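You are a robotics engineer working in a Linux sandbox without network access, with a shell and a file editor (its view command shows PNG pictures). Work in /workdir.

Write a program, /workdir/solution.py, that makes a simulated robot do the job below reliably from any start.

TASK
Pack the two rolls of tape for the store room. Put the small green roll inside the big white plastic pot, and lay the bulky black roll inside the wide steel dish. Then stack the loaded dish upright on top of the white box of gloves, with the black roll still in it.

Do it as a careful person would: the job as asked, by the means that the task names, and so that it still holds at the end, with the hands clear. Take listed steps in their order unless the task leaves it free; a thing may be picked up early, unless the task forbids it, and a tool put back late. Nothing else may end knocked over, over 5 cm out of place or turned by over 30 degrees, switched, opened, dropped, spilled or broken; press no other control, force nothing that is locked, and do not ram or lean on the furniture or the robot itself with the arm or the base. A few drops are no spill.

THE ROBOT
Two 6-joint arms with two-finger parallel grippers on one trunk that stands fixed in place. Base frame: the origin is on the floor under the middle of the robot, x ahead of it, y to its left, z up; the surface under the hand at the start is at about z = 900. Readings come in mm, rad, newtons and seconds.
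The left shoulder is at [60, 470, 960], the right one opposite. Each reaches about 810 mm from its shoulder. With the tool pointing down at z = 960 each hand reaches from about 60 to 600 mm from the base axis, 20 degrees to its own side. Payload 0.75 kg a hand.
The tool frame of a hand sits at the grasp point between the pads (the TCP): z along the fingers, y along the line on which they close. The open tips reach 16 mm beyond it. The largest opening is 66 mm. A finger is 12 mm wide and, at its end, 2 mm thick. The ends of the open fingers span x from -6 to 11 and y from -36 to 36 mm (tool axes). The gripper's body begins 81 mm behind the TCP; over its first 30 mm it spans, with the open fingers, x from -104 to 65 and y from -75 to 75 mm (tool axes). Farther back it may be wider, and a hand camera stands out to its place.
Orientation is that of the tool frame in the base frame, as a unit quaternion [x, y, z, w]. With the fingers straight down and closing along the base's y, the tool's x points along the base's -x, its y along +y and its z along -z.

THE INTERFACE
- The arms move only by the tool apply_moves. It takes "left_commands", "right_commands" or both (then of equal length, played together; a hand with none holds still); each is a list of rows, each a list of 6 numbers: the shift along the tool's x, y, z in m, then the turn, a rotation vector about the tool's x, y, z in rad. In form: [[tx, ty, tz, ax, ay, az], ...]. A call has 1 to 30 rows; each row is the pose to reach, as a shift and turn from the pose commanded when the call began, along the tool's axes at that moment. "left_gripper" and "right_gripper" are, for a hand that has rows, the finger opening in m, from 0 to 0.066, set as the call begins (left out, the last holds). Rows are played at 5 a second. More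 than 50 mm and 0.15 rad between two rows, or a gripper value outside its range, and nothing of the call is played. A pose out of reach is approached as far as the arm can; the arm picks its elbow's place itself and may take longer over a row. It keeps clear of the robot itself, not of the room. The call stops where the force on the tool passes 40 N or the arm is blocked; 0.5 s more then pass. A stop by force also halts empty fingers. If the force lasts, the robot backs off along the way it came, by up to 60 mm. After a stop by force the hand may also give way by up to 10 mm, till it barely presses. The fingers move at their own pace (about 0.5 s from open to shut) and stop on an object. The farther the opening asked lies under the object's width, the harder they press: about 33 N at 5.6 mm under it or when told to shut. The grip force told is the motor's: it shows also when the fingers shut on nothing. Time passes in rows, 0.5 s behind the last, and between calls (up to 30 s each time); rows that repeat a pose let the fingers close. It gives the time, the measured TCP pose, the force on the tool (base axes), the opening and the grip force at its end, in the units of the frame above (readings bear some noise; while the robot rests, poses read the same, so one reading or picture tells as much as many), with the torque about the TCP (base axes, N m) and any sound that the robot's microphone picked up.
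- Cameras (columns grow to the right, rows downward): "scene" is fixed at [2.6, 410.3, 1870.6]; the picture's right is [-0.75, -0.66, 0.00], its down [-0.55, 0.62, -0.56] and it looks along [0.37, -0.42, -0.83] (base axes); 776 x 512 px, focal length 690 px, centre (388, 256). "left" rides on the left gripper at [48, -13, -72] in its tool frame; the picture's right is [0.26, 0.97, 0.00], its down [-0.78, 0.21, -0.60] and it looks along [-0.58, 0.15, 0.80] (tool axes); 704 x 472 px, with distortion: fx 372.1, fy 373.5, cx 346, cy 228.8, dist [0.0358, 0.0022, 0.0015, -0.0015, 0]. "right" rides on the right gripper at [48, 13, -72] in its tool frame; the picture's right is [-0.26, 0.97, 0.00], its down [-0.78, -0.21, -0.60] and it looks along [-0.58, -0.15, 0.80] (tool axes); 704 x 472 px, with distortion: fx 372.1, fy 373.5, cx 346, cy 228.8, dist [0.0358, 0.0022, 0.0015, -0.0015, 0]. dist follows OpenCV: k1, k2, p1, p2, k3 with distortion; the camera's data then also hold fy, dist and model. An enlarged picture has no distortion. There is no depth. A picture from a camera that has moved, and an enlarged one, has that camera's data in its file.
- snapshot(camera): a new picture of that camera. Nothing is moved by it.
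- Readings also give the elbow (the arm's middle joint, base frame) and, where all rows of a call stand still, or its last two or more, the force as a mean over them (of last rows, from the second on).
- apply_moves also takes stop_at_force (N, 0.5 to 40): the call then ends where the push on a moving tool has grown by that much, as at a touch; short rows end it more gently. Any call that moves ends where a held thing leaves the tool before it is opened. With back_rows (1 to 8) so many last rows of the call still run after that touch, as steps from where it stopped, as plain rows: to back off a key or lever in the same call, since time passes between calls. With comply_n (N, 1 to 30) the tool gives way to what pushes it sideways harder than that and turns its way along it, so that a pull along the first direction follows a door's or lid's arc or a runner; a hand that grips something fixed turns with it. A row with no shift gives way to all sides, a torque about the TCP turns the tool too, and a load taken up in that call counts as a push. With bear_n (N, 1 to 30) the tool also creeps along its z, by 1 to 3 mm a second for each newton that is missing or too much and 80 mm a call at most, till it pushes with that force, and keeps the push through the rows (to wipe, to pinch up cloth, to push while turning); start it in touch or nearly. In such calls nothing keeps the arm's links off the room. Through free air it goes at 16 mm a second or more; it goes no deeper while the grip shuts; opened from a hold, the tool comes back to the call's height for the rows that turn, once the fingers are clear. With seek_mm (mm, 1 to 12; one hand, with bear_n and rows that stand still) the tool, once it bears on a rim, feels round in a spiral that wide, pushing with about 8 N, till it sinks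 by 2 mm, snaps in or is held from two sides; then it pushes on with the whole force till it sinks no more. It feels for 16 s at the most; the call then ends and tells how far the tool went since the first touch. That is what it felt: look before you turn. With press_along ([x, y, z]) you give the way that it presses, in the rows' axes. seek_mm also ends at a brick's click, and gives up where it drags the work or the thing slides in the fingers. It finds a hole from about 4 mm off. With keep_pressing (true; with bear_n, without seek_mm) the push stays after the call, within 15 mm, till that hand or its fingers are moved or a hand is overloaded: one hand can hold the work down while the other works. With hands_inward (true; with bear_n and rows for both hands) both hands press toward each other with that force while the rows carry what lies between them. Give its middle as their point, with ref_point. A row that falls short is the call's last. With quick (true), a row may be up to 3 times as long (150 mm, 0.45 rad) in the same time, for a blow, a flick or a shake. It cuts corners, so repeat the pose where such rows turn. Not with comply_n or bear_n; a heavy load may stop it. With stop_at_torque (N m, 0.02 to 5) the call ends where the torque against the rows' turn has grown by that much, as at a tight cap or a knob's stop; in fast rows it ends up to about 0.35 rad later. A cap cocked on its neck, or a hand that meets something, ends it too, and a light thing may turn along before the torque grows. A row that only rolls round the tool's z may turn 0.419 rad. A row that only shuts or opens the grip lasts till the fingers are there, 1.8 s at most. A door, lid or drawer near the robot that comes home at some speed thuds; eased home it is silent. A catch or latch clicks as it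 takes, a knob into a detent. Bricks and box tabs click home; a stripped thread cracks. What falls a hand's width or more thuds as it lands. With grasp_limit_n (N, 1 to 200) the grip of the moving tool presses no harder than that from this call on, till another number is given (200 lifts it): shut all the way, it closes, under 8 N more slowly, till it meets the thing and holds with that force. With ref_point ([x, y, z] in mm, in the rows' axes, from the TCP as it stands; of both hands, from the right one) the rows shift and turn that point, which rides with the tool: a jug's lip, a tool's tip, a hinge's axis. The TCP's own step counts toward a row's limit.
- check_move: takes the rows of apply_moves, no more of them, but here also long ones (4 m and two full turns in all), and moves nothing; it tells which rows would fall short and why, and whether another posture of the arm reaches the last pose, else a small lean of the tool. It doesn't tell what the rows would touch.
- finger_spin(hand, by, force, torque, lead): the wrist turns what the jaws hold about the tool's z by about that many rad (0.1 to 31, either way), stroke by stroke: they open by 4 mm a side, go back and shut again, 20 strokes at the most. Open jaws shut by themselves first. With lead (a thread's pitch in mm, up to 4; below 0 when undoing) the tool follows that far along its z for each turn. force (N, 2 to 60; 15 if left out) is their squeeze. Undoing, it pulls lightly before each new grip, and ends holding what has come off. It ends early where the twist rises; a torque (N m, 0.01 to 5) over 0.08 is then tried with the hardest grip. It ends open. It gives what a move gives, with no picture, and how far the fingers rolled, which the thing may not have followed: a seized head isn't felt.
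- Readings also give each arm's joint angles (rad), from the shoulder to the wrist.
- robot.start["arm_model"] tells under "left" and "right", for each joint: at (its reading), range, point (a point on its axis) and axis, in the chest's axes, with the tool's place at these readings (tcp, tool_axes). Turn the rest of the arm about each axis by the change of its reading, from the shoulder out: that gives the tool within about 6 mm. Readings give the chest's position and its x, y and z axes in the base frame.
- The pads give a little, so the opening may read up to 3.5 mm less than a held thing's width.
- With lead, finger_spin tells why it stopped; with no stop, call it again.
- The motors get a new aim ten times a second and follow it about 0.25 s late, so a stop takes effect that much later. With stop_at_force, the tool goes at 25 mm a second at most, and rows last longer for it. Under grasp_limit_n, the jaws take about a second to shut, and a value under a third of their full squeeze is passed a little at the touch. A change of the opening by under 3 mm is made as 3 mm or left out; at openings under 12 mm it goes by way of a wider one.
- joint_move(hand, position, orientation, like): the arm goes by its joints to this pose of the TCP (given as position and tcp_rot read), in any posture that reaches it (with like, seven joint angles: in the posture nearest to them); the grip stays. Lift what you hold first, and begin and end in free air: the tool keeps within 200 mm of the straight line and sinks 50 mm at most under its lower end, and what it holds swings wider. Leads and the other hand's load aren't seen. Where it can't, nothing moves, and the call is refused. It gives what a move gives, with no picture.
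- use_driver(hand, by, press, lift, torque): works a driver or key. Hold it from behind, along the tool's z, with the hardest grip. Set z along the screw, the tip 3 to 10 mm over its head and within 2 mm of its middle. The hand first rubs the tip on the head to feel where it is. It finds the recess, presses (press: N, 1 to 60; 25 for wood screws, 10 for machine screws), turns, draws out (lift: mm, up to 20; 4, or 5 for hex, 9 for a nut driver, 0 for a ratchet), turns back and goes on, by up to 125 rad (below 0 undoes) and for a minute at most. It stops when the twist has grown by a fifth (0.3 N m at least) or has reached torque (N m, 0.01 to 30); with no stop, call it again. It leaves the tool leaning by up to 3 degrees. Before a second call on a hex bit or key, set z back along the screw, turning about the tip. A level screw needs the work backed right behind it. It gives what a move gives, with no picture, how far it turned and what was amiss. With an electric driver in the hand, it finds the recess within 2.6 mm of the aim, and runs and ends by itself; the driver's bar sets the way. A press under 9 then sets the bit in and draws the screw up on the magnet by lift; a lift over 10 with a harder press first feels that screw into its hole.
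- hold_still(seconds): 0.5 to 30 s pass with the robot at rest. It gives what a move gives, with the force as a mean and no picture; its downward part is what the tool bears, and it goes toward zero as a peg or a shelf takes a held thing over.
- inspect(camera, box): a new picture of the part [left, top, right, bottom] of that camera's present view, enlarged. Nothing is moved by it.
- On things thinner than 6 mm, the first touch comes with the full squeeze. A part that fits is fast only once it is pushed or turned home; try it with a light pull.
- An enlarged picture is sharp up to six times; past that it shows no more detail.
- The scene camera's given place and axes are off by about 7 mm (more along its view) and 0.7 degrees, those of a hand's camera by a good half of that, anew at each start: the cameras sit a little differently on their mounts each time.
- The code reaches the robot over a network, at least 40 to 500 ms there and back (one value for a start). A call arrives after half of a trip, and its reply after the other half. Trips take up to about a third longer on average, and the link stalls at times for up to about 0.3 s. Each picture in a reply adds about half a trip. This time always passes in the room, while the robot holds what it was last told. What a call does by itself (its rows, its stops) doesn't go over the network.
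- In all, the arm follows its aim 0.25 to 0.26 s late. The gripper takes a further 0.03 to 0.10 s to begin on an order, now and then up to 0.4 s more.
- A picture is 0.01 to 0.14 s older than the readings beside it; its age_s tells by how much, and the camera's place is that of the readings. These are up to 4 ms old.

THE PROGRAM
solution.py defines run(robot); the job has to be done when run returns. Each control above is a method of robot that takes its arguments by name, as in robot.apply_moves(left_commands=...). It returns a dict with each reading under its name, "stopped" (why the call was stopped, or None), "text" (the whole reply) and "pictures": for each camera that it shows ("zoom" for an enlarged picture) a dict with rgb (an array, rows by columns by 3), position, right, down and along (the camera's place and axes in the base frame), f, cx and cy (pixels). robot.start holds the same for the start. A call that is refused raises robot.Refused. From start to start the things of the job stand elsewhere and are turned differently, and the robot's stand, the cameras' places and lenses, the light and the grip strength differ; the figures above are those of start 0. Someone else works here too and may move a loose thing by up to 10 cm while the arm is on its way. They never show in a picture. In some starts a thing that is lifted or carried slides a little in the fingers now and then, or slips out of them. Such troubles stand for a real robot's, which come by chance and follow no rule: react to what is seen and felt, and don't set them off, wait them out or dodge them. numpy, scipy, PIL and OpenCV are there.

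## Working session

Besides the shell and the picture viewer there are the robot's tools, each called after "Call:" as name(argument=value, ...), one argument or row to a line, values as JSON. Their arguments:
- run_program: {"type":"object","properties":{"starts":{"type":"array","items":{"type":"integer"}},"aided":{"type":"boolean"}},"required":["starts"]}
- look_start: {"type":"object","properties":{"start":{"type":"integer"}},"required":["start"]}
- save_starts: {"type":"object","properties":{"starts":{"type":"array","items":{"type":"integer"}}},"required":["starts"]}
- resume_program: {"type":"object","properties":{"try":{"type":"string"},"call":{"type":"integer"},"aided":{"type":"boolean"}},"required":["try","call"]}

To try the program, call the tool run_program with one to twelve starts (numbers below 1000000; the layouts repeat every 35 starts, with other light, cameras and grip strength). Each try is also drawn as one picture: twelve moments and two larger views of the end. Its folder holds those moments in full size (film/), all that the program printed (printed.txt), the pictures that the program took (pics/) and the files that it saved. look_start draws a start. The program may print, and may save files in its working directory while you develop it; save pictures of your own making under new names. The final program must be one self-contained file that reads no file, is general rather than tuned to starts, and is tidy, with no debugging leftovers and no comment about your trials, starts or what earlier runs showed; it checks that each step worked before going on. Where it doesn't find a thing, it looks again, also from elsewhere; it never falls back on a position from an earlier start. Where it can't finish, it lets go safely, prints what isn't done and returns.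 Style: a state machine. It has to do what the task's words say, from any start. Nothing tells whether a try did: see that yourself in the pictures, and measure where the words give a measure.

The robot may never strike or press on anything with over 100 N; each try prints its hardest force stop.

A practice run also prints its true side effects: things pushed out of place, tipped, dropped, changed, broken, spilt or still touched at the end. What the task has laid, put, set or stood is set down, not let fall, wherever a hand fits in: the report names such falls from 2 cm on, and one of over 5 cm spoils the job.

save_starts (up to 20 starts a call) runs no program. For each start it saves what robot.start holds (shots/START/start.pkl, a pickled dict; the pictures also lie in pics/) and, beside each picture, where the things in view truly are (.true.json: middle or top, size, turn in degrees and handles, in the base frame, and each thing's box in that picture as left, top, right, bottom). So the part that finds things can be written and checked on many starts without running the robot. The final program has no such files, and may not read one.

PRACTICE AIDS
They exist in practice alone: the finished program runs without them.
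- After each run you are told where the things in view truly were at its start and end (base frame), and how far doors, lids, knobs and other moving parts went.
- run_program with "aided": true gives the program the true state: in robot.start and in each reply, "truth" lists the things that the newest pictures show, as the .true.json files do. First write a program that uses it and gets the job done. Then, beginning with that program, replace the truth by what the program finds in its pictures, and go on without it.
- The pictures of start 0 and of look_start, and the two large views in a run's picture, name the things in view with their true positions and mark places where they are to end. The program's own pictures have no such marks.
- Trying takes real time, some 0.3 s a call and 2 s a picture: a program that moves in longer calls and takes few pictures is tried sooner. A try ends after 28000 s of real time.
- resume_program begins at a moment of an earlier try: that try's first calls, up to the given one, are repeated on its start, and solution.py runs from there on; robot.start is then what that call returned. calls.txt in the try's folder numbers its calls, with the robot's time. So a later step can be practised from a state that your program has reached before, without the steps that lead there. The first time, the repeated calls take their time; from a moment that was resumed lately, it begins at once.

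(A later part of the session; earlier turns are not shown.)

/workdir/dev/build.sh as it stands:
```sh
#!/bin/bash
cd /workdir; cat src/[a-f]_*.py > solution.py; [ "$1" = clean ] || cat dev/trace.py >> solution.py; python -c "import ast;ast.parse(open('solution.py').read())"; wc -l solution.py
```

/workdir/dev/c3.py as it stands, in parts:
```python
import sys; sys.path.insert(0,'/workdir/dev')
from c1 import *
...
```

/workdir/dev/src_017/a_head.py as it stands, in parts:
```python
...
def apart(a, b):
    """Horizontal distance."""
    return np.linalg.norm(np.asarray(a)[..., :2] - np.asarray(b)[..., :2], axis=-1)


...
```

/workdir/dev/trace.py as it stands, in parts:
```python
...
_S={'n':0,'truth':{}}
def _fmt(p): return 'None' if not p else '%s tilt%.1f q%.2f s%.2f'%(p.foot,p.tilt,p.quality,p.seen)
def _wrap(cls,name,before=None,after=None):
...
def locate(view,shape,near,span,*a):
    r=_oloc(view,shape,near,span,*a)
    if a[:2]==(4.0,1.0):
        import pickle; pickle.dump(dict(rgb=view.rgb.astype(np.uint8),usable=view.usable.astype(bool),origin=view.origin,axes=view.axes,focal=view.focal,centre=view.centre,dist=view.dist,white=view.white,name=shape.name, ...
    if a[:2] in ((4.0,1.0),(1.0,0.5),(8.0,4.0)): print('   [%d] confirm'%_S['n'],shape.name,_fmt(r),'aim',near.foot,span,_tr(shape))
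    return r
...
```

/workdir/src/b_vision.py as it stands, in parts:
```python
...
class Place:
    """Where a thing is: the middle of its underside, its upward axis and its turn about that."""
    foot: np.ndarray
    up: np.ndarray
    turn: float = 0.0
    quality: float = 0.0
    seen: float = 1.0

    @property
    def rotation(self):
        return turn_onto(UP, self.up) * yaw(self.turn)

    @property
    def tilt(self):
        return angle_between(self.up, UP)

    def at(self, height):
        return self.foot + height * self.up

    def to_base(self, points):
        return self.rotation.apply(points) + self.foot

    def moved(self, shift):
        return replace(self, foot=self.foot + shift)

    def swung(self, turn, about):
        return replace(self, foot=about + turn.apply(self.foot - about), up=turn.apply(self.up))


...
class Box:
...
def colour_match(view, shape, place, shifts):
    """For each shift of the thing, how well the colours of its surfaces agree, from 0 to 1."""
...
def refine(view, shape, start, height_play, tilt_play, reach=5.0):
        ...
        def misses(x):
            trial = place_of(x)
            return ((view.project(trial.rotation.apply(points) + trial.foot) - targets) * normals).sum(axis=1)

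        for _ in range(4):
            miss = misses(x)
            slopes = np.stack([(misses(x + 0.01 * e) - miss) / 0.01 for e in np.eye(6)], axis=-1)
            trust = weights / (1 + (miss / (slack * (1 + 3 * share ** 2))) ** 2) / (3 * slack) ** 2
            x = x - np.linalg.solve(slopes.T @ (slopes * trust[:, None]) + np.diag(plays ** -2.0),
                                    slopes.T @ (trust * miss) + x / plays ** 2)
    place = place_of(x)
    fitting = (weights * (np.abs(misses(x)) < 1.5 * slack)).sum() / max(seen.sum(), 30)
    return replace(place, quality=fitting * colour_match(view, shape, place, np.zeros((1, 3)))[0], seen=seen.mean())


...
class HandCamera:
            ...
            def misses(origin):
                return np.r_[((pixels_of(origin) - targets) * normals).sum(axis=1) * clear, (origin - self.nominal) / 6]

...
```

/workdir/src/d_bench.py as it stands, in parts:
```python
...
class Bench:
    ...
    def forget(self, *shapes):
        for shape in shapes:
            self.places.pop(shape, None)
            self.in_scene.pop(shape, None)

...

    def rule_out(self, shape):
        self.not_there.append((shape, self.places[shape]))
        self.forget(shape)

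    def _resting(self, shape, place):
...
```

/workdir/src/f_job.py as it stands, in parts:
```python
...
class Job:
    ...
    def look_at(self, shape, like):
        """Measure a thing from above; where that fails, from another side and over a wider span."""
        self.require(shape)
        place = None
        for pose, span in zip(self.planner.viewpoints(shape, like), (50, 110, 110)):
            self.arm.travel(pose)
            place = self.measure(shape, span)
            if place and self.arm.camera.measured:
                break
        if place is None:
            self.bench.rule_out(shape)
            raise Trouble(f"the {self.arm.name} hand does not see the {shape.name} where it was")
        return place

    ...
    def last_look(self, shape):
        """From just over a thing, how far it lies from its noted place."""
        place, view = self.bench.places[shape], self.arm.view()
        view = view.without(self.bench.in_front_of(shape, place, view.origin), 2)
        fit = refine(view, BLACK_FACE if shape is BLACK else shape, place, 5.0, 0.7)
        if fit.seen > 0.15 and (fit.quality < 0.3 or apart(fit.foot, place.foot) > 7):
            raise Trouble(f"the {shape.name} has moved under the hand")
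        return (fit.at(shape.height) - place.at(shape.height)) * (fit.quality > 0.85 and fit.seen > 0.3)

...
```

View /workdir/view/a.png

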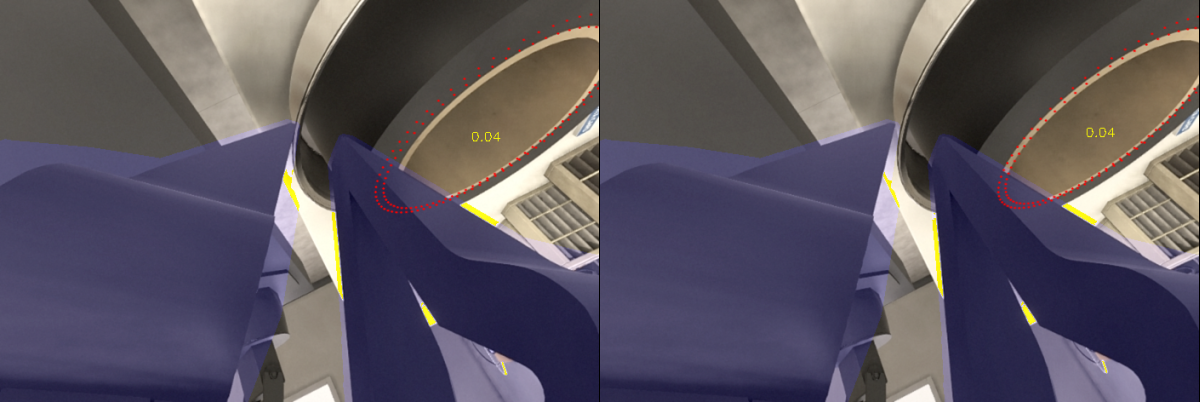

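```bash
cd /workdir; cat > /tmp/e.py <<'E'
import sys; sys.path.insert(0,'/workdir/dev'); from sub import *
sub(V,'''    """Where a thing is: the middle of its underside, its upward axis and its turn about that."""
''','''    """Where a thing is: the middle of its underside, its upward axis and its turn about that.

    A place from a picture also tells the share of the thing's edges in view (seen), the share of
    those that were found (outline), and that share weighted by the match of its colours (quality).
    """
''')
sub(V,'''    quality: float = 0.0
    seen: float = 1.0
''','''    seen: float = 1.0
    outline: float = 0.0
    quality: float = 0.0
''')
sub(V,'''    fitting = (weights * (np.abs(misses(x)) < 1.5 * slack)).sum() / max(seen.sum(), 30)
    return replace(place, quality=fitting * colour_match(view, shape, place, np.zeros((1, 3)))[0], seen=seen.mean())''',
'''    outline = (weights * (np.abs(misses(x)) < 1.5 * slack)).sum() / max(seen.sum(), 30)
    colour = colour_match(view, shape, place, np.zeros((1, 3)))[0]
    return replace(place, seen=seen.mean(), outline=outline, quality=outline * colour)''')
sub(J,"(fit.quality < 0.3 or apart(fit.foot, place.foot) > 7)","(fit.outline < 0.4 or apart(fit.foot, place.foot) > 7)")
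sub(J,"(fit.quality > 0.85 and fit.seen > 0.3)","(fit.outline > 0.85 and fit.seen > 0.3)")
sub(B,'''    def rule_out(self, shape):
        self.not_there.append((shape, self.places[shape]))
        self.forget(shape)
''','''    def doubt(self, shape):
        """A hand has looked for a thing in vain, so drop its place if that rests on a weak fit alone."""
        place = self.places[shape]
        if place is self.in_scene.get(shape) and place.quality < 0.75:
            self.not_there.append((shape, place))
            self.forget(shape)
''')
sub(J,"self.bench.rule_out(shape)","self.bench.doubt(shape)")
sub(T,"'%s tilt%.1f q%.2f s%.2f'%(p.foot,p.tilt,p.quality,p.seen)","'%s tilt%.1f q%.2f o%.2f s%.2f'%(p.foot,p.tilt,p.quality,p.outline,p.seen)")
sub(T,"""    if a[:2]==(4.0,1.0):
""","""    if 0:
""")
E
python /tmp/e.py; dev/build.sh; cp -r src dev/src_020; grep -n "Place(" src/*.py | cut -c1-150
```

```text
1864 solution.py
src/b_vision.py:393:        return Place(pivot + x[:3] - shape.height * up, up, start.turn + x[5])
src/b_vision.py:441:            near = Place(np.array([x, y, height], float), UP)
src/e_plan.py:63:        return self.grip.pose(Place(target.foot + (self.rest + height) * UP, UP), stance)
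src/e_plan.py:155:        bench.places[DISH] = Place(bench.places[BOX].at(BOX.height), UP)
src/e_plan.py:308:            spot = Place(origin.foot + shift, UP)
src/f_job.py:382:        fit = locate(self.arm.view(), BLACK_FACE, Place(np.append(middle[:2], height), UP), 16, 8.0, 4.0)
```

Call:
run_program(
  starts=[1001,1102,1203,1304,1405,1506,1607,1708,1809,1910,2011,2112],
  aided=true,
)

```text
start 1001: the program ran to its end; ended at 299 s after 186 calls; force stops 0; side effects: none; picture: runs/020_start1001/film.png
truly, at the start (base frame, mm): insulating tape middle [483.0, 333.0, 909.0], turned 10.0 degrees; waste water pot middle [522.0, 218.0, 965.0], turned -175.0 degrees; duct tape middle [320.0, -296.0, 924.0], turned -105.0 degrees; parts dish top [391.0, -94.0, 914.0], turned 167.0 degrees; steel parts dish middle [391.0, -94.0, 921.0], turned 167.0 degrees; box of nitrile gloves middle [590.0, 20.0, 933.0], turned -90.0 degrees; absolute filter middle [595.0, -410.0, 950.0], turned -86.0 degrees; coarse filter middle [615.0, -505.0, 950.0], turned -99.0 degrees; weighing dish middle [580.0, 565.0, 912.0], turned -90.0 degrees; beaker middle [600.0, 350.0, 947.0], turned -90.0 degrees; salt pot middle [620.0, 460.0, 930.0], turned -90.0 degrees; clogged filter middle [620.0, -320.0, 950.0], turned -77.0 degrees; spare jar middle [480.0, 800.0, 939.0], turned -90.0 degrees; memory card middle [580.0, -230.0, 902.0], turned -78.0 degrees
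truly, at the end (base frame, mm): insulating tape middle [539.0, 221.0, 913.0], turned 74.0 degrees; waste water pot middle [519.0, 218.0, 965.0], turned -174.0 degrees; duct tape middle [581.0, 32.0, 1004.0], turned -67.0 degrees; steel parts dish middle [577.0, 32.0, 987.0], turned 179.0 degrees; box of nitrile gloves middle [590.0, 20.0, 933.0], turned -90.0 degrees; absolute filter middle [595.0, -410.0, 950.0], turned -86.0 degrees; coarse filter middle [615.0, -505.0, 950.0], turned -99.0 degrees; clogged filter middle [620.0, -320.0, 950.0], turned -77.0 degrees
truly, parts that move: generator switch turns from -12 (shut) to 12 (open) degrees: -12 at the start, -12 to -12 on the way, -12 at the end; generator head turns from 0 (shut) to 100 (open) degrees: -0 at the start, -0 to -0 on the way, -0 at the end; top drawer slides from 0 (shut) to 475 (open) mm: 0 at the start, 0 to 0 on the way, 0 at the end; fan switch turns from -12 (shut) to 12 (open) degrees: -12 at the start, -12 to -12 on the way, -12 at the end; fan speed dial turns from -120 (shut) to 120 (open) degrees: -120 at the start, -120 to -120 on the way, -120 at the end; second drawer slides from 0 (shut) to 475 (open) mm: 0 at the start, 0 to 0 on the way, 0 at the end
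While laying the black roll inside the dish: the black roll is no longer under the hand.
All done.

start 1102: the program ran to its end; ended at 272 s after 166 calls; force stops 0; side effects: none; picture: runs/020_start1102/film.png
truly, at the start (base frame, mm): insulating tape middle [609.0, 269.0, 909.0], turned 137.0 degrees; waste water pot middle [444.0, 296.0, 965.0], turned 101.0 degrees; duct tape middle [399.0, -287.0, 924.0], turned -123.0 degrees; parts dish top [357.0, -63.0, 914.0], turned 37.0 degrees; steel parts dish middle [357.0, -63.0, 921.0], turned 37.0 degrees; box of nitrile gloves middle [590.0, 70.0, 933.0], turned -90.0 degrees; coarse filter middle [615.0, -455.0, 950.0], turned -99.0 degrees; absolute filter middle [595.0, -360.0, 950.0], turned -86.0 degrees; beaker middle [600.0, 400.0, 947.0], turned -90.0 degrees; salt pot middle [620.0, 510.0, 930.0], turned -90.0 degrees; weighing dish middle [580.0, 615.0, 912.0], turned -90.0 degrees; clogged filter middle [620.0, -270.0, 950.0], turned -77.0 degrees
truly, at the end (base frame, mm): insulating tape middle [430.0, 287.0, 913.0], turned 125.0 degrees; waste water pot middle [444.0, 296.0, 965.0], turned 101.0 degrees; duct tape middle [593.0, 73.0, 1004.0], turned -61.0 degrees; parts dish top [592.0, 74.0, 980.0], turned 68.0 degrees; steel parts dish middle [592.0, 74.0, 987.0], turned 68.0 degrees; box of nitrile gloves middle [590.0, 70.0, 933.0], turned -90.0 degrees; coarse filter middle [615.0, -455.0, 950.0], turned -99.0 degrees; absolute filter middle [595.0, -360.0, 950.0], turned -86.0 degrees; clogged filter middle [620.0, -270.0, 950.0], turned -77.0 degrees
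truly, parts that move: lab balance tare button slides from 0 (shut) to 2 (open) mm: -0 at the start, -0 to -0 on the way, -0 at the end; generator head turns from 0 (shut) to 100 (open) degrees: -0 at the start, -0 to -0 on the way, -0 at the end; generator switch turns from -12 (shut) to 12 (open) degrees: -12 at the start, -12 to -12 on the way, -12 at the end; top drawer slides from 0 (shut) to 475 (open) mm: 0 at the start, 0 to 0 on the way, 0 at the end; fan speed dial turns from -120 (shut) to 120 (open) degrees: -120 at the start, -120 to -120 on the way, -120 at the end; fan switch turns from -12 (shut) to 12 (open) degrees: -12 at the start, -12 to -12 on the way, -12 at the end; second drawer slides from 0 (shut) to 475 (open) mm: 0 at the start, 0 to 0 on the way, 0 at the end
All done.

start 1203: the program ran to its end; ended at 245 s after 185 calls; force stops 0; side effects: none; picture: runs/020_start1203/film.png
truly, at the start (base frame, mm): insulating tape middle [528.0, 178.0, 909.0], turned 162.0 degrees; waste water pot middle [346.0, 124.0, 965.0], turned 60.0 degrees; duct tape middle [293.0, -243.0, 924.0], turned 88.0 degrees; parts dish top [361.0, -70.0, 914.0], turned -111.0 degrees; steel parts dish middle [361.0, -70.0, 921.0], turned -111.0 degrees; box of nitrile gloves middle [540.0, -30.0, 933.0], turned -90.0 degrees; absolute filter middle [545.0, -460.0, 950.0], turned -86.0 degrees; weighing dish middle [530.0, 515.0, 912.0], turned -90.0 degrees; coarse filter middle [565.0, -555.0, 950.0], turned -99.0 degrees; clogged filter middle [570.0, -370.0, 950.0], turned -77.0 degrees; salt pot middle [570.0, 410.0, 930.0], turned -90.0 degrees; beaker middle [550.0, 300.0, 947.0], turned -90.0 degrees; spare jar middle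 [430.0, 750.0, 939.0], turned -90.0 degrees; memory card middle [530.0, -280.0, 902.0], turned -78.0 degrees; stirring spoon middle [590.0, 660.0, 907.0], turned -83.0 degrees
truly, at the end (base frame, mm): insulating tape middle [354.0, 139.0, 913.0], turned 140.0 degrees; waste water pot middle [346.0, 124.0, 965.0], turned 60.0 degrees; duct tape middle [532.0, -33.0, 1004.0], turned 89.0 degrees; parts dish top [529.0, -31.0, 980.0], turned -120.0 degrees; steel parts dish middle [529.0, -31.0, 987.0], turned -120.0 degrees; box of nitrile gloves middle [539.0, -31.0, 933.0], turned -90.0 degrees; absolute filter middle [545.0, -460.0, 950.0], turned -86.0 degrees; coarse filter middle [565.0, -555.0, 950.0], turned -99.0 degrees; clogged filter middle [570.0, -370.0, 950.0], turned -77.0 degrees; memory card middle [530.0, -280.0, 902.0], turned -78.0 degrees; weighing dish middle [530.0, 515.0, 912.0], turned -90.0 degrees; stirring spoon middle [590.0, 660.0, 907.0], turned -83.0 degrees
truly, parts that move: cleaner spray trigger turns from 0 (shut) to 20 (open) degrees: -0 at the start, -0 to -0 on the way, -0 at the end; generator switch turns from -12 (shut) to 12 (open) degrees: -12 at the start, -12 to -12 on the way, -12 at the end; generator head turns from 0 (shut) to 100 (open) degrees: -0 at the start, -0 to -0 on the way, -0 at the end; top drawer slides from 0 (shut) to 475 (open) mm: 0 at the start, 0 to 0 on the way, 0 at the end; second drawer slides from 0 (shut) to 475 (open) mm: 0 at the start, 0 to 0 on the way, 0 at the end; fan speed dial turns from -120 (shut) to 120 (open) degrees: -120 at the start, -120 to -120 on the way, -120 at the end; fan switch turns from -12 (shut) to 12 (open) degrees: -12 at the start, -12 to -12 on the way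, -12 at the end
While stacking the loaded dish on the box of gloves: the right arm was stopped: stopped in row 7 (right hand): the held thing left the tool; the commanded pose is now the measured one.
All done.

start 1304: the program ran to its end; ended at 386 s after 205 calls; force stops 0; side effects: none; picture: runs/020_start1304/film.png
truly, at the start (base frame, mm): insulating tape middle [655.0, 202.0, 909.0], turned 105.0 degrees; waste water pot middle [363.0, 143.0, 965.0], turned 74.0 degrees; duct tape middle [359.0, -338.0, 924.0], turned 92.0 degrees; parts dish top [336.0, -70.0, 914.0], turned 11.0 degrees; steel parts dish middle [336.0, -70.0, 921.0], turned 11.0 degrees; box of nitrile gloves middle [590.0, 20.0, 933.0], turned -90.0 degrees; absolute filter middle [595.0, -410.0, 950.0], turned -86.0 degrees; coarse filter middle [615.0, -505.0, 950.0], turned -99.0 degrees; weighing dish middle [580.0, 565.0, 912.0], turned -90.0 degrees; beaker middle [600.0, 350.0, 947.0], turned -90.0 degrees; salt pot middle [620.0, 460.0, 930.0], turned -90.0 degrees; clogged filter middle [620.0, -320.0, 950.0], turned -77.0 degrees; spare jar middle [480.0, 800.0, 939.0], turned -90.0 degrees; memory card middle [580.0, -230.0, 902.0], turned -78.0 degrees
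truly, at the end (base frame, mm): waste water pot middle [363.0, 143.0, 965.0], turned 74.0 degrees; duct tape middle [584.0, 34.0, 1004.0], turned 118.0 degrees; steel parts dish middle [582.0, 31.0, 987.0], turned -1.0 degrees; box of nitrile gloves middle [590.0, 20.0, 933.0], turned -90.0 degrees; weighing dish middle [580.0, 565.0, 912.0], turned -90.0 degrees; beaker middle [600.0, 350.0, 947.0], turned -90.0 degrees; salt pot middle [620.0, 460.0, 930.0], turned -90.0 degrees; spare jar middle [480.0, 800.0, 939.0], turned -90.0 degrees
truly, parts that move: cleaner spray trigger turns from 0 (shut) to 20 (open) degrees: -0 at the start, -0 to -0 on the way, -0 at the end; generator switch turns from -12 (shut) to 12 (open) degrees: -12 at the start, -12 to -12 on the way, -12 at the end; generator head turns from 0 (shut) to 100 (open) degrees: -0 at the start, -0 to -0 on the way, -0 at the end; top drawer slides from 0 (shut) to 475 (open) mm: 0 at the start, 0 to 0 on the way, 0 at the end; second drawer slides from 0 (shut) to 475 (open) mm: 0 at the start, 0 to 0 on the way, 0 at the end; fan switch turns from -12 (shut) to 12 (open) degrees: -12 at the start, -12 to -12 on the way, -12 at the end
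While stacking the loaded dish on the box of gloves: the right arm was stopped: stopped in row 7 (right hand): the held thing left the tool; the commanded pose is now the measured one.
All done.

start 1405: the program ran to its end; ended at 275 s after 161 calls; force stops 0; side effects: none; picture: runs/020_start1405/film.png
truly, at the start (base frame, mm): insulating tape middle [639.0, 170.0, 909.0], turned 48.0 degrees; waste water pot middle [306.0, 145.0, 965.0], turned -136.0 degrees; duct tape middle [349.0, -350.0, 924.0], turned -171.0 degrees; parts dish top [308.0, -55.0, 914.0], turned -13.0 degrees; steel parts dish middle [308.0, -55.0, 921.0], turned -13.0 degrees; box of nitrile gloves middle [540.0, -30.0, 933.0], turned -90.0 degrees; absolute filter middle [545.0, -460.0, 950.0], turned -86.0 degrees; weighing dish middle [530.0, 515.0, 912.0], turned -90.0 degrees; coarse filter middle [565.0, -555.0, 950.0], turned -99.0 degrees; clogged filter middle [570.0, -370.0, 950.0], turned -77.0 degrees; salt pot middle [570.0, 410.0, 930.0], turned -90.0 degrees; beaker middle [550.0, 300.0, 947.0], turned -90.0 degrees; spare jar middle [430.0, 750.0, 939.0], turned -90.0 degrees; memory card middle [530.0, -280.0, 902.0], turned -78.0 degrees; stirring spoon middle [590.0, 660.0, 907.0], turned -83.0 degrees
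truly, at the end (base frame, mm): insulating tape middle [295.0, 160.0, 913.0], turned 35.0 degrees; waste water pot middle [305.0, 146.0, 965.0], turned -136.0 degrees; duct tape middle [533.0, -26.0, 1004.0], turned -153.0 degrees; parts dish top [532.0, -30.0, 980.0], turned -25.0 degrees; steel parts dish middle [532.0, -30.0, 987.0], turned -25.0 degrees; box of nitrile gloves middle [540.0, -29.0, 933.0], turned -90.0 degrees; weighing dish middle [530.0, 515.0, 912.0], turned -90.0 degrees; salt pot middle [570.0, 410.0, 930.0], turned -90.0 degrees; spare jar middle [430.0, 750.0, 939.0], turned -90.0 degrees; beaker middle [550.0, 300.0, 947.0], turned -90.0 degrees; stirring spoon middle [590.0, 660.0, 907.0], turned -83.0 degrees
truly, parts that move: cleaner spray trigger turns from 0 (shut) to 20 (open) degrees: -0 at the start, -0 to -0 on the way, -0 at the end; generator head turns from 0 (shut) to 100 (open) degrees: -0 at the start, -0 to -0 on the way, -0 at the end; generator switch turns from -12 (shut) to 12 (open) degrees: -12 at the start, -12 to -12 on the way, -12 at the end; top drawer slides from 0 (shut) to 475 (open) mm: 0 at the start, 0 to 0 on the way, 0 at the end; fan speed dial turns from -120 (shut) to 120 (open) degrees: -120 at the start, -120 to -120 on the way, -120 at the end; second drawer slides from 0 (shut) to 475 (open) mm: 0 at the start, 0 to 0 on the way, 0 at the end; fan switch turns from -12 (shut) to 12 (open) degrees: -12 at the start, -12 to -12 on the way, -12 at the end
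All done.

start 1506: the program ran to its end; ended at 634 s after 347 calls; force stops 2, the hardest at 40 N; side effects: none; picture: runs/020_start1506/film.png
truly, at the start (base frame, mm): insulating tape middle [596.0, 307.0, 909.0], turned 6.0 degrees; waste water pot middle [446.0, 262.0, 965.0], turned -7.0 degrees; duct tape middle [297.0, -221.0, 924.0], turned -43.0 degrees; parts dish top [361.0, -14.0, 914.0], turned 124.0 degrees; steel parts dish middle [361.0, -14.0, 921.0], turned 124.0 degrees; box of nitrile gloves middle [540.0, 70.0, 933.0], turned -90.0 degrees; coarse filter middle [565.0, -455.0, 950.0], turned -99.0 degrees; beaker middle [550.0, 400.0, 947.0], turned -90.0 degrees; absolute filter middle [545.0, -360.0, 950.0], turned -86.0 degrees; salt pot middle [570.0, 510.0, 930.0], turned -90.0 degrees; weighing dish middle [530.0, 615.0, 912.0], turned -90.0 degrees; clogged filter middle [570.0, -270.0, 950.0], turned -77.0 degrees; flask of salt water middle [690.0, 390.0, 972.0], turned -90.0 degrees; memory card middle [530.0, -180.0, 902.0], turned -78.0 degrees
truly, at the end (base frame, mm): insulating tape middle [596.0, 307.0, 909.0], turned 6.0 degrees; waste water pot middle [504.0, 259.0, 965.0], turned -6.0 degrees; duct tape middle [534.0, 63.0, 1004.0], turned -16.0 degrees; steel parts dish middle [533.0, 64.0, 987.0], turned 139.0 degrees; box of nitrile gloves middle [540.0, 70.0, 933.0], turned -90.0 degrees; beaker middle [569.0, 418.0, 947.0], turned -99.0 degrees; coarse filter middle [565.0, -455.0, 950.0], turned -99.0 degrees; absolute filter middle [545.0, -360.0, 950.0], turned -86.0 degrees; salt pot middle [570.0, 510.0, 930.0], turned -90.0 degrees; clogged filter middle [570.0, -270.0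, 950.0], turned -77.0 degrees
truly, parts that move: lab balance tare button slides from 0 (shut) to 2 (open) mm: -0 at the start, -0 to -0 on the way, -0 at the end; generator head turns from 0 (shut) to 100 (open) degrees: -0 at the start, -0 to -0 on the way, -0 at the end; generator switch turns from -12 (shut) to 12 (open) degrees: -12 at the start, -12 to -12 on the way, -12 at the end; lab balance side door slides from 0 (shut) to 108 (open) mm: 0 at the start, 0 to 0 on the way, 0 at the end; top drawer slides from 0 (shut) to 475 (open) mm: 0 at the start, 0 to 0 on the way, 0 at the end; fan speed dial turns from -120 (shut) to 120 (open) degrees: -120 at the start, -120 to -120 on the way, -120 at the end; fan switch turns from -12 (shut) to 12 (open) degrees: -12 at the start, -12 to -12 on the way, -12 at the end; second drawer slides from 0 (shut) to 475 (open) mm: 0 at the start, 0 to 0 on the way, 0 at the end
While putting the green roll inside the pot: the green roll is no longer under the hand.
While putting the green roll inside the pot: the left arm was stopped: stopped in row 5 (left hand): the force on the tool passed its limit at 40 N (the readings are from after the stop); the commanded pose is now the measured one.
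While putting the green roll inside the pot: the left arm was stopped: stopped in row 8 (left hand): the force on the tool passed its limit at 40 N (the readings are from after the stop); the commanded pose is now the measured one.
While putting the green roll inside the pot: a finger has met the top of the green roll.
While putting the green roll inside the pot: a finger has met the top of the green roll.
While putting the green roll inside the pot: a finger has met the top of the green roll.
While putting the green roll inside the pot: a finger has met the top of the green roll.
While putting the green roll inside the pot: a finger has met the top of the green roll.
Not done: putting the green roll inside the pot.

start 1607: the program ran to its end; ended at 263 s after 176 calls; force stops 0; side effects: none; picture: runs/020_start1607/film.png
truly, at the start (base frame, mm): insulating tape middle [515.0, 291.0, 909.0], turned 73.0 degrees; waste water pot middle [445.0, 140.0, 965.0], turned -71.0 degrees; duct tape middle [415.0, -318.0, 924.0], turned -78.0 degrees; parts dish top [426.0, -112.0, 914.0], turned -100.0 degrees; steel parts dish middle [426.0, -112.0, 921.0], turned -100.0 degrees; box of nitrile gloves middle [640.0, -30.0, 933.0], turned -90.0 degrees; absolute filter middle [645.0, -460.0, 950.0], turned -86.0 degrees; weighing dish middle [630.0, 515.0, 912.0], turned -90.0 degrees; coarse filter middle [665.0, -555.0, 950.0], turned -99.0 degrees; spare jar middle [530.0, 750.0, 939.0], turned -90.0 degrees; clogged filter middle [670.0, -370.0, 950.0], turned -77.0 degrees; salt pot middle [670.0, 410.0, 930.0], turned -90.0 degrees; beaker middle [650.0, 300.0, 947.0], turned -90.0 degrees
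truly, at the end (base frame, mm): insulating tape middle [444.0, 120.0, 913.0], turned 56.0 degrees; waste water pot middle [445.0, 138.0, 965.0], turned -69.0 degrees; duct tape middle [642.0, -41.0, 1004.0], turned -88.0 degrees; parts dish top [638.0, -42.0, 980.0], turned -129.0 degrees; steel parts dish middle [638.0, -42.0, 987.0], turned -129.0 degrees; box of nitrile gloves middle [640.0, -30.0, 933.0], turned -90.0 degrees; absolute filter middle [645.0, -460.0, 950.0], turned -86.0 degrees; weighing dish middle [630.0, 515.0, 912.0], turned -90.0 degrees; coarse filter middle [665.0, -555.0, 950.0], turned -99.0 degrees; clogged filter middle [670.0, -370.0, 950.0], turned -77.0 degrees
truly, parts that move: cleaner spray trigger turns from 0 (shut) to 20 (open) degrees: -0 at the start, -0 to -0 on the way, -0 at the end; lab balance tare button slides from 0 (shut) to 2 (open) mm: -0 at the start, -0 to -0 on the way, -0 at the end; generator switch turns from -12 (shut) to 12 (open) degrees: -12 at the start, -12 to -12 on the way, -12 at the end; top drawer slides from 0 (shut) to 475 (open) mm: 0 at the start, 0 to 0 on the way, 0 at the end; fan switch turns from -12 (shut) to 12 (open) degrees: -12 at the start, -12 to -12 on the way, -12 at the end; fan speed dial turns from -120 (shut) to 120 (open) degrees: -120 at the start, -120 to -120 on the way, -120 at the end; second drawer slides from 0 (shut) to 475 (open) mm: 0 at the start, 0 to 0 on the way, 0 at the end; generator head turns from 0 (shut) to 100 (open) degrees: -0 at the start, -0 to -0 on the way, -0 at the end
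All done.

start 1708: the program ran to its end; ended at 230 s after 167 calls; force stops 0; side effects: none; picture: runs/020_start1708/film.png
truly, at the start (base frame, mm): insulating tape middle [597.0, 234.0, 909.0], turned 52.0 degrees; waste water pot middle [345.0, 147.0, 965.0], turned 38.0 degrees; duct tape middle [426.0, -303.0, 924.0], turned 52.0 degrees; parts dish top [399.0, -70.0, 914.0], turned 59.0 degrees; steel parts dish middle [399.0, -70.0, 921.0], turned 59.0 degrees; box of nitrile gloves middle [590.0, 20.0, 933.0], turned -90.0 degrees; absolute filter middle [595.0, -410.0, 950.0], turned -86.0 degrees; coarse filter middle [615.0, -505.0, 950.0], turned -99.0 degrees; weighing dish middle [580.0, 565.0, 912.0], turned -90.0 degrees; beaker middle [600.0, 350.0, 947.0], turned -90.0 degrees; salt pot middle [620.0, 460.0, 930.0], turned -90.0 degrees; clogged filter middle [620.0, -320.0, 950.0], turned -77.0 degrees; spare jar middle [480.0, 800.0, 939.0], turned -90.0 degrees; memory card middle [580.0, -230.0, 902.0], turned -78.0 degrees
truly, at the end (base frame, mm): insulating tape middle [340.0, 164.0, 913.0], turned 49.0 degrees; waste water pot middle [345.0, 147.0, 965.0], turned 38.0 degrees; duct tape middle [581.0, 35.0, 1004.0], turned 75.0 degrees; parts dish top [578.0, 35.0, 980.0], turned 54.0 degrees; steel parts dish middle [578.0, 35.0, 987.0], turned 54.0 degrees; box of nitrile gloves middle [590.0, 20.0, 933.0], turned -90.0 degrees; absolute filter middle [595.0, -410.0, 950.0], turned -86.0 degrees; coarse filter middle [615.0, -505.0, 950.0], turned -99.0 degrees; weighing dish middle [580.0, 565.0, 912.0], turned -90.0 degrees; beaker middle [600.0, 350.0, 947.0], turned -90.0 degrees; salt pot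 middle [620.0, 460.0, 930.0], turned -90.0 degrees; clogged filter middle [620.0, -320.0, 950.0], turned -77.0 degrees
truly, parts that move: cleaner spray trigger turns from 0 (shut) to 20 (open) degrees: -0 at the start, -0 to -0 on the way, -0 at the end; generator switch turns from -12 (shut) to 12 (open) degrees: -12 at the start, -12 to -12 on the way, -12 at the end; generator head turns from 0 (shut) to 100 (open) degrees: -0 at the start, -0 to -0 on the way, -0 at the end; top drawer slides from 0 (shut) to 475 (open) mm: 0 at the start, 0 to 0 on the way, 0 at the end; fan speed dial turns from -120 (shut) to 120 (open) degrees: -120 at the start, -120 to -120 on the way, -120 at the end; fan switch turns from -12 (shut) to 12 (open) degrees: -12 at the start, -12 to -12 on the way, -12 at the end; second drawer slides from 0 (shut) to 475 (open) mm: 0 at the start, 0 to 0 on the way, 0 at the end
All done.

start 1809: the program ran to its end; ended at 218 s after 176 calls; force stops 0; side effects: none; picture: runs/020_start1809/film.png
truly, at the start (base frame, mm): insulating tape middle [564.0, 261.0, 909.0], turned 6.0 degrees; waste water pot middle [396.0, 244.0, 965.0], turned -143.0 degrees; duct tape middle [321.0, -255.0, 924.0], turned -8.0 degrees; parts dish top [411.0, -82.0, 914.0], turned 106.0 degrees; steel parts dish middle [411.0, -82.0, 921.0], turned 106.0 degrees; box of nitrile gloves middle [590.0, 20.0, 933.0], turned -90.0 degrees; absolute filter middle [595.0, -410.0, 950.0], turned -86.0 degrees; coarse filter middle [615.0, -505.0, 950.0], turned -99.0 degrees; weighing dish middle [580.0, 565.0, 912.0], turned -90.0 degrees; beaker middle [600.0, 350.0, 947.0], turned -90.0 degrees; salt pot middle [620.0,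 460.0, 930.0], turned -90.0 degrees; clogged filter middle [620.0, -320.0, 950.0], turned -77.0 degrees; spare jar middle [480.0, 800.0, 939.0], turned -90.0 degrees; memory card middle [580.0, -230.0, 902.0], turned -78.0 degrees
truly, at the end (base frame, mm): insulating tape middle [385.0, 259.0, 913.0], turned 5.0 degrees; waste water pot middle [394.0, 245.0, 965.0], turned -143.0 degrees; duct tape middle [586.0, 43.0, 1004.0], turned 21.0 degrees; parts dish top [582.0, 43.0, 980.0], turned 124.0 degrees; steel parts dish middle [582.0, 43.0, 987.0], turned 124.0 degrees; box of nitrile gloves middle [591.0, 20.0, 933.0], turned -90.0 degrees; weighing dish middle [580.0, 565.0, 912.0], turned -90.0 degrees; beaker middle [600.0, 350.0, 947.0], turned -90.0 degrees; salt pot middle [620.0, 460.0, 930.0], turned -90.0 degrees; spare jar middle [480.0, 800.0, 939.0], turned -90.0 degrees
truly, parts that move: generator switch turns from -12 (shut) to 12 (open) degrees: -12 at the start, -12 to -12 on the way, -12 at the end; lab balance tare button slides from 0 (shut) to 2 (open) mm: -0 at the start, -0 to -0 on the way, -0 at the end; generator head turns from 0 (shut) to 100 (open) degrees: -0 at the start, -0 to -0 on the way, -0 at the end; top drawer slides from 0 (shut) to 475 (open) mm: 0 at the start, 0 to 0 on the way, 0 at the end; second drawer slides from 0 (shut) to 475 (open) mm: 0 at the start, 0 to 0 on the way, 0 at the end; fan switch turns from -12 (shut) to 12 (open) degrees: -12 at the start, -12 to -12 on the way, -12 at the end; fan speed dial turns from -120 (shut) to 120 (open) degrees: -120 at the start, -120 to -120 on the way, -120 at the end
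All done.

start 1910: the program ran to its end; ended at 247 s after 174 calls; force stops 0; side effects: none; picture: runs/020_start1910/film.png
truly, at the start (base frame, mm): insulating tape middle [539.0, 259.0, 909.0], turned 163.0 degrees; waste water pot middle [278.0, 146.0, 965.0], turned -10.0 degrees; duct tape middle [374.0, -293.0, 924.0], turned -77.0 degrees; parts dish top [302.0, -57.0, 914.0], turned 174.0 degrees; steel parts dish middle [302.0, -57.0, 921.0], turned 174.0 degrees; box of nitrile gloves middle [515.0, 50.0, 933.0], turned 93.0 degrees; absolute filter middle [545.0, -410.0, 950.0], turned -86.0 degrees; coarse filter middle [565.0, -505.0, 950.0], turned -99.0 degrees; weighing dish middle [530.0, 565.0, 912.0], turned -90.0 degrees; beaker middle [550.0, 350.0, 947.0], turned -90.0 degrees; salt pot middle [570.0, 460.0, 930.0], turned -90.0 degrees; clogged filter middle [570.0, -320.0, 950.0], turned -77.0 degrees; spare jar middle [430.0, 800.0, 939.0], turned -90.0 degrees; memory card middle [530.0, -230.0, 902.0], turned -78.0 degrees; stirring spoon middle [590.0, 710.0, 907.0], turned -83.0 degrees
truly, at the end (base frame, mm): insulating tape middle [277.0, 134.0, 913.0], turned 122.0 degrees; waste water pot middle [278.0, 147.0, 965.0], turned -10.0 degrees; duct tape middle [515.0, 46.0, 1004.0], turned -58.0 degrees; parts dish top [513.0, 48.0, 980.0], turned 163.0 degrees; steel parts dish middle [513.0, 48.0, 987.0], turned 163.0 degrees; box of nitrile gloves middle [514.0, 50.0, 933.0], turned 93.0 degrees; weighing dish middle [530.0, 565.0, 912.0], turned -90.0 degrees; beaker middle [550.0, 350.0, 947.0], turned -90.0 degrees; salt pot middle [570.0, 460.0, 930.0], turned -90.0 degrees; coarse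 filter middle [565.0, -505.0, 950.0], turned -99.0 degrees; absolute filter middle [545.0, -410.0, 950.0], turned -86.0 degrees; stirring spoon middle [590.0, 710.0, 907.0], turned -83.0 degrees
truly, parts that move: generator switch turns from -12 (shut) to 12 (open) degrees: -12 at the start, -12 to -12 on the way, -12 at the end; generator head turns from 0 (shut) to 100 (open) degrees: -0 at the start, -0 to -0 on the way, -0 at the end; cleaner spray trigger turns from 0 (shut) to 20 (open) degrees: -0 at the start, -0 to -0 on the way, -0 at the end; fan switch turns from -12 (shut) to 12 (open) degrees: -12 at the start, -12 to -12 on the way, -12 at the end; fan speed dial turns from -120 (shut) to 120 (open) degrees: -120 at the start, -120 to -120 on the way, -120 at the end
All done.

start 2011: the program ran to its end; ended at 305 s after 217 calls; force stops 0; side effects: none; picture: runs/020_start2011/film.png
truly, at the start (base frame, mm): insulating tape middle [464.0, 148.0, 909.0], turned -167.0 degrees; waste water pot middle [334.0, 199.0, 965.0], turned 114.0 degrees; duct tape middle [352.0, -282.0, 924.0], turned -91.0 degrees; parts dish top [361.0, -22.0, 914.0], turned -134.0 degrees; steel parts dish middle [361.0, -22.0, 921.0], turned -134.0 degrees; box of nitrile gloves middle [590.0, 20.0, 933.0], turned -90.0 degrees; absolute filter middle [595.0, -410.0, 950.0], turned -86.0 degrees; coarse filter middle [615.0, -505.0, 950.0], turned -99.0 degrees; weighing dish middle [580.0, 565.0, 912.0], turned -90.0 degrees; beaker middle [600.0, 350.0, 947.0], turned -90.0 degrees; salt pot middle [620.0, 460.0, 930.0], turned -90.0 degrees; clogged filter middle [620.0, -320.0, 950.0], turned -77.0 degrees; memory card middle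 [580.0, -230.0, 902.0], turned -78.0 degrees
truly, at the end (base frame, mm): insulating tape middle [401.0, 268.0, 913.0], turned 152.0 degrees; waste water pot middle [388.0, 266.0, 965.0], turned 115.0 degrees; duct tape middle [583.0, 27.0, 1004.0], turned -67.0 degrees; parts dish top [583.0, 30.0, 980.0], turned -137.0 degrees; steel parts dish middle [583.0, 30.0, 987.0], turned -137.0 degrees; box of nitrile gloves middle [590.0, 20.0, 933.0], turned -90.0 degrees; absolute filter middle [595.0, -410.0, 950.0], turned -86.0 degrees; coarse filter middle [615.0, -505.0, 950.0], turned -99.0 degrees; weighing dish middle [580.0, 565.0, 912.0], turned -90.0 degrees; beaker middle [600.0, 350.0, 947.0], turned -90.0 degrees; salt pot middle [620.0, 460.0, 930.0], turned -90.0 degrees; clogged filter middle [620.0, -320.0, 950.0], turned -77.0 degrees
truly, parts that move: generator switch turns from -12 (shut) to 12 (open) degrees: -12 at the start, -12 to -12 on the way, -12 at the end; generator head turns from 0 (shut) to 100 (open) degrees: -0 at the start, -0 to -0 on the way, -0 at the end; cleaner spray trigger turns from 0 (shut) to 20 (open) degrees: -0 at the start, -0 to -0 on the way, -0 at the end; top drawer slides from 0 (shut) to 475 (open) mm: 0 at the start, 0 to 0 on the way, 0 at the end; second drawer slides from 0 (shut) to 475 (open) mm: 0 at the start, 0 to 0 on the way, 0 at the end; fan switch turns from -12 (shut) to 12 (open) degrees: -12 at the start, -12 to -12 on the way, -12 at the end
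While putting the green roll inside the pot: the pot has been moved and is half hidden.
All done.

start 2112: the program ran to its end; ended at 244 s after 175 calls; force stops 0; side effects: none; picture: runs/020_start2112/film.png
truly, at the start (base frame, mm): insulating tape middle [532.0, 198.0, 909.0], turned 94.0 degrees; waste water pot middle [354.0, 190.0, 965.0], turned -149.0 degrees; duct tape middle [402.0, -264.0, 924.0], turned -85.0 degrees; parts dish top [405.0, -67.0, 914.0], turned -166.0 degrees; steel parts dish middle [405.0, -67.0, 921.0], turned -166.0 degrees; box of nitrile gloves middle [590.0, 20.0, 933.0], turned -90.0 degrees; absolute filter middle [595.0, -410.0, 950.0], turned -86.0 degrees; coarse filter middle [615.0, -505.0, 950.0], turned -99.0 degrees; weighing dish middle [580.0, 565.0, 912.0], turned -90.0 degrees; beaker middle [600.0, 350.0, 947.0], turned -90.0 degrees; salt pot middle [620.0, 460.0, 930.0], turned -90.0 degrees; clogged filter middle [620.0, -320.0, 950.0], turned -77.0 degrees; spare jar middle [480.0, 800.0, 939.0], turned -90.0 degrees
truly, at the end (base frame, mm): insulating tape middle [365.0, 199.0, 913.0], turned 78.0 degrees; waste water pot middle [353.0, 191.0, 965.0], turned -149.0 degrees; duct tape middle [583.0, 32.0, 1004.0], turned -52.0 degrees; parts dish top [580.0, 34.0, 980.0], turned -152.0 degrees; steel parts dish middle [580.0, 34.0, 987.0], turned -152.0 degrees; box of nitrile gloves middle [589.0, 19.0, 933.0], turned -90.0 degrees; absolute filter middle [595.0, -410.0, 950.0], turned -86.0 degrees; coarse filter middle [615.0, -505.0, 950.0], turned -99.0 degrees; clogged filter middle [620.0, -320.0, 950.0], turned -77.0 degrees; weighing dish middle [580.0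, 565.0, 912.0], turned -90.0 degrees
truly, parts that move: generator switch turns from -12 (shut) to 12 (open) degrees: -12 at the start, -12 to -12 on the way, -12 at the end; generator head turns from 0 (shut) to 100 (open) degrees: -0 at the start, -0 to -0 on the way, -0 at the end; cleaner spray trigger turns from 0 (shut) to 20 (open) degrees: -0 at the start, -0 to -0 on the way, -0 at the end; top drawer slides from 0 (shut) to 475 (open) mm: 0 at the start, 0 to 0 on the way, 0 at the end; fan switch turns from -12 (shut) to 12 (open) degrees: -12 at the start, -12 to -12 on the way, -12 at the end; fan speed dial turns from -120 (shut) to 120 (open) degrees: -120 at the start, -120 to -120 on the way, -120 at the end; second drawer slides from 0 (shut) to 475 (open) mm: 0 at the start, 0 to 0 on the way, 0 at the end
All done.
```

```bash
cd /workdir; ls runs | tail -20; wc -l src/*.py; cat runs/020_start1506/printed.txt | tail -30; wc -l runs/020_start1506/trace.txt
```

```text
019_start50
019_start54
019_start55
019_start58
019_start61
019_start62
019_start65
019_start66
020_start1001
020_start1102
020_start1203
020_start1304
020_start1405
020_start1506
020_start1607
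020_start1708
020_start1809
020_start1910
020_start2011
020_start2112
   60 src/a_head.py
  558 src/b_vision.py
  266 src/c_arm.py
  179 src/d_bench.py
  319 src/e_plan.py
  397 src/f_job.py
 1779 total
While putting the green roll inside the pot: the green roll is no longer under the hand.
While putting the green roll inside the pot: the left arm was stopped: stopped in row 5 (left hand): the force on the tool passed its limit at 40 N (the readings are from after the stop); the commanded pose is now the measured one.
While putting the green roll inside the pot: the left arm was stopped: stopped in row 8 (left hand): the force on the tool passed its limit at 40 N (the readings are from after the stop); the commanded pose is now the measured one.
While putting the green roll inside the pot: a finger has met the top of the green roll.
While putting the green roll inside the pot: a finger has met the top of the green roll.
While putting the green roll inside the pot: a finger has met the top of the green roll.
While putting the green roll inside the pot: a finger has met the top of the green roll.
While putting the green roll inside the pot: a finger has met the top of the green roll.
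Not done: putting the green roll inside the pot.
217 runs/020_start1506/trace.txt
```

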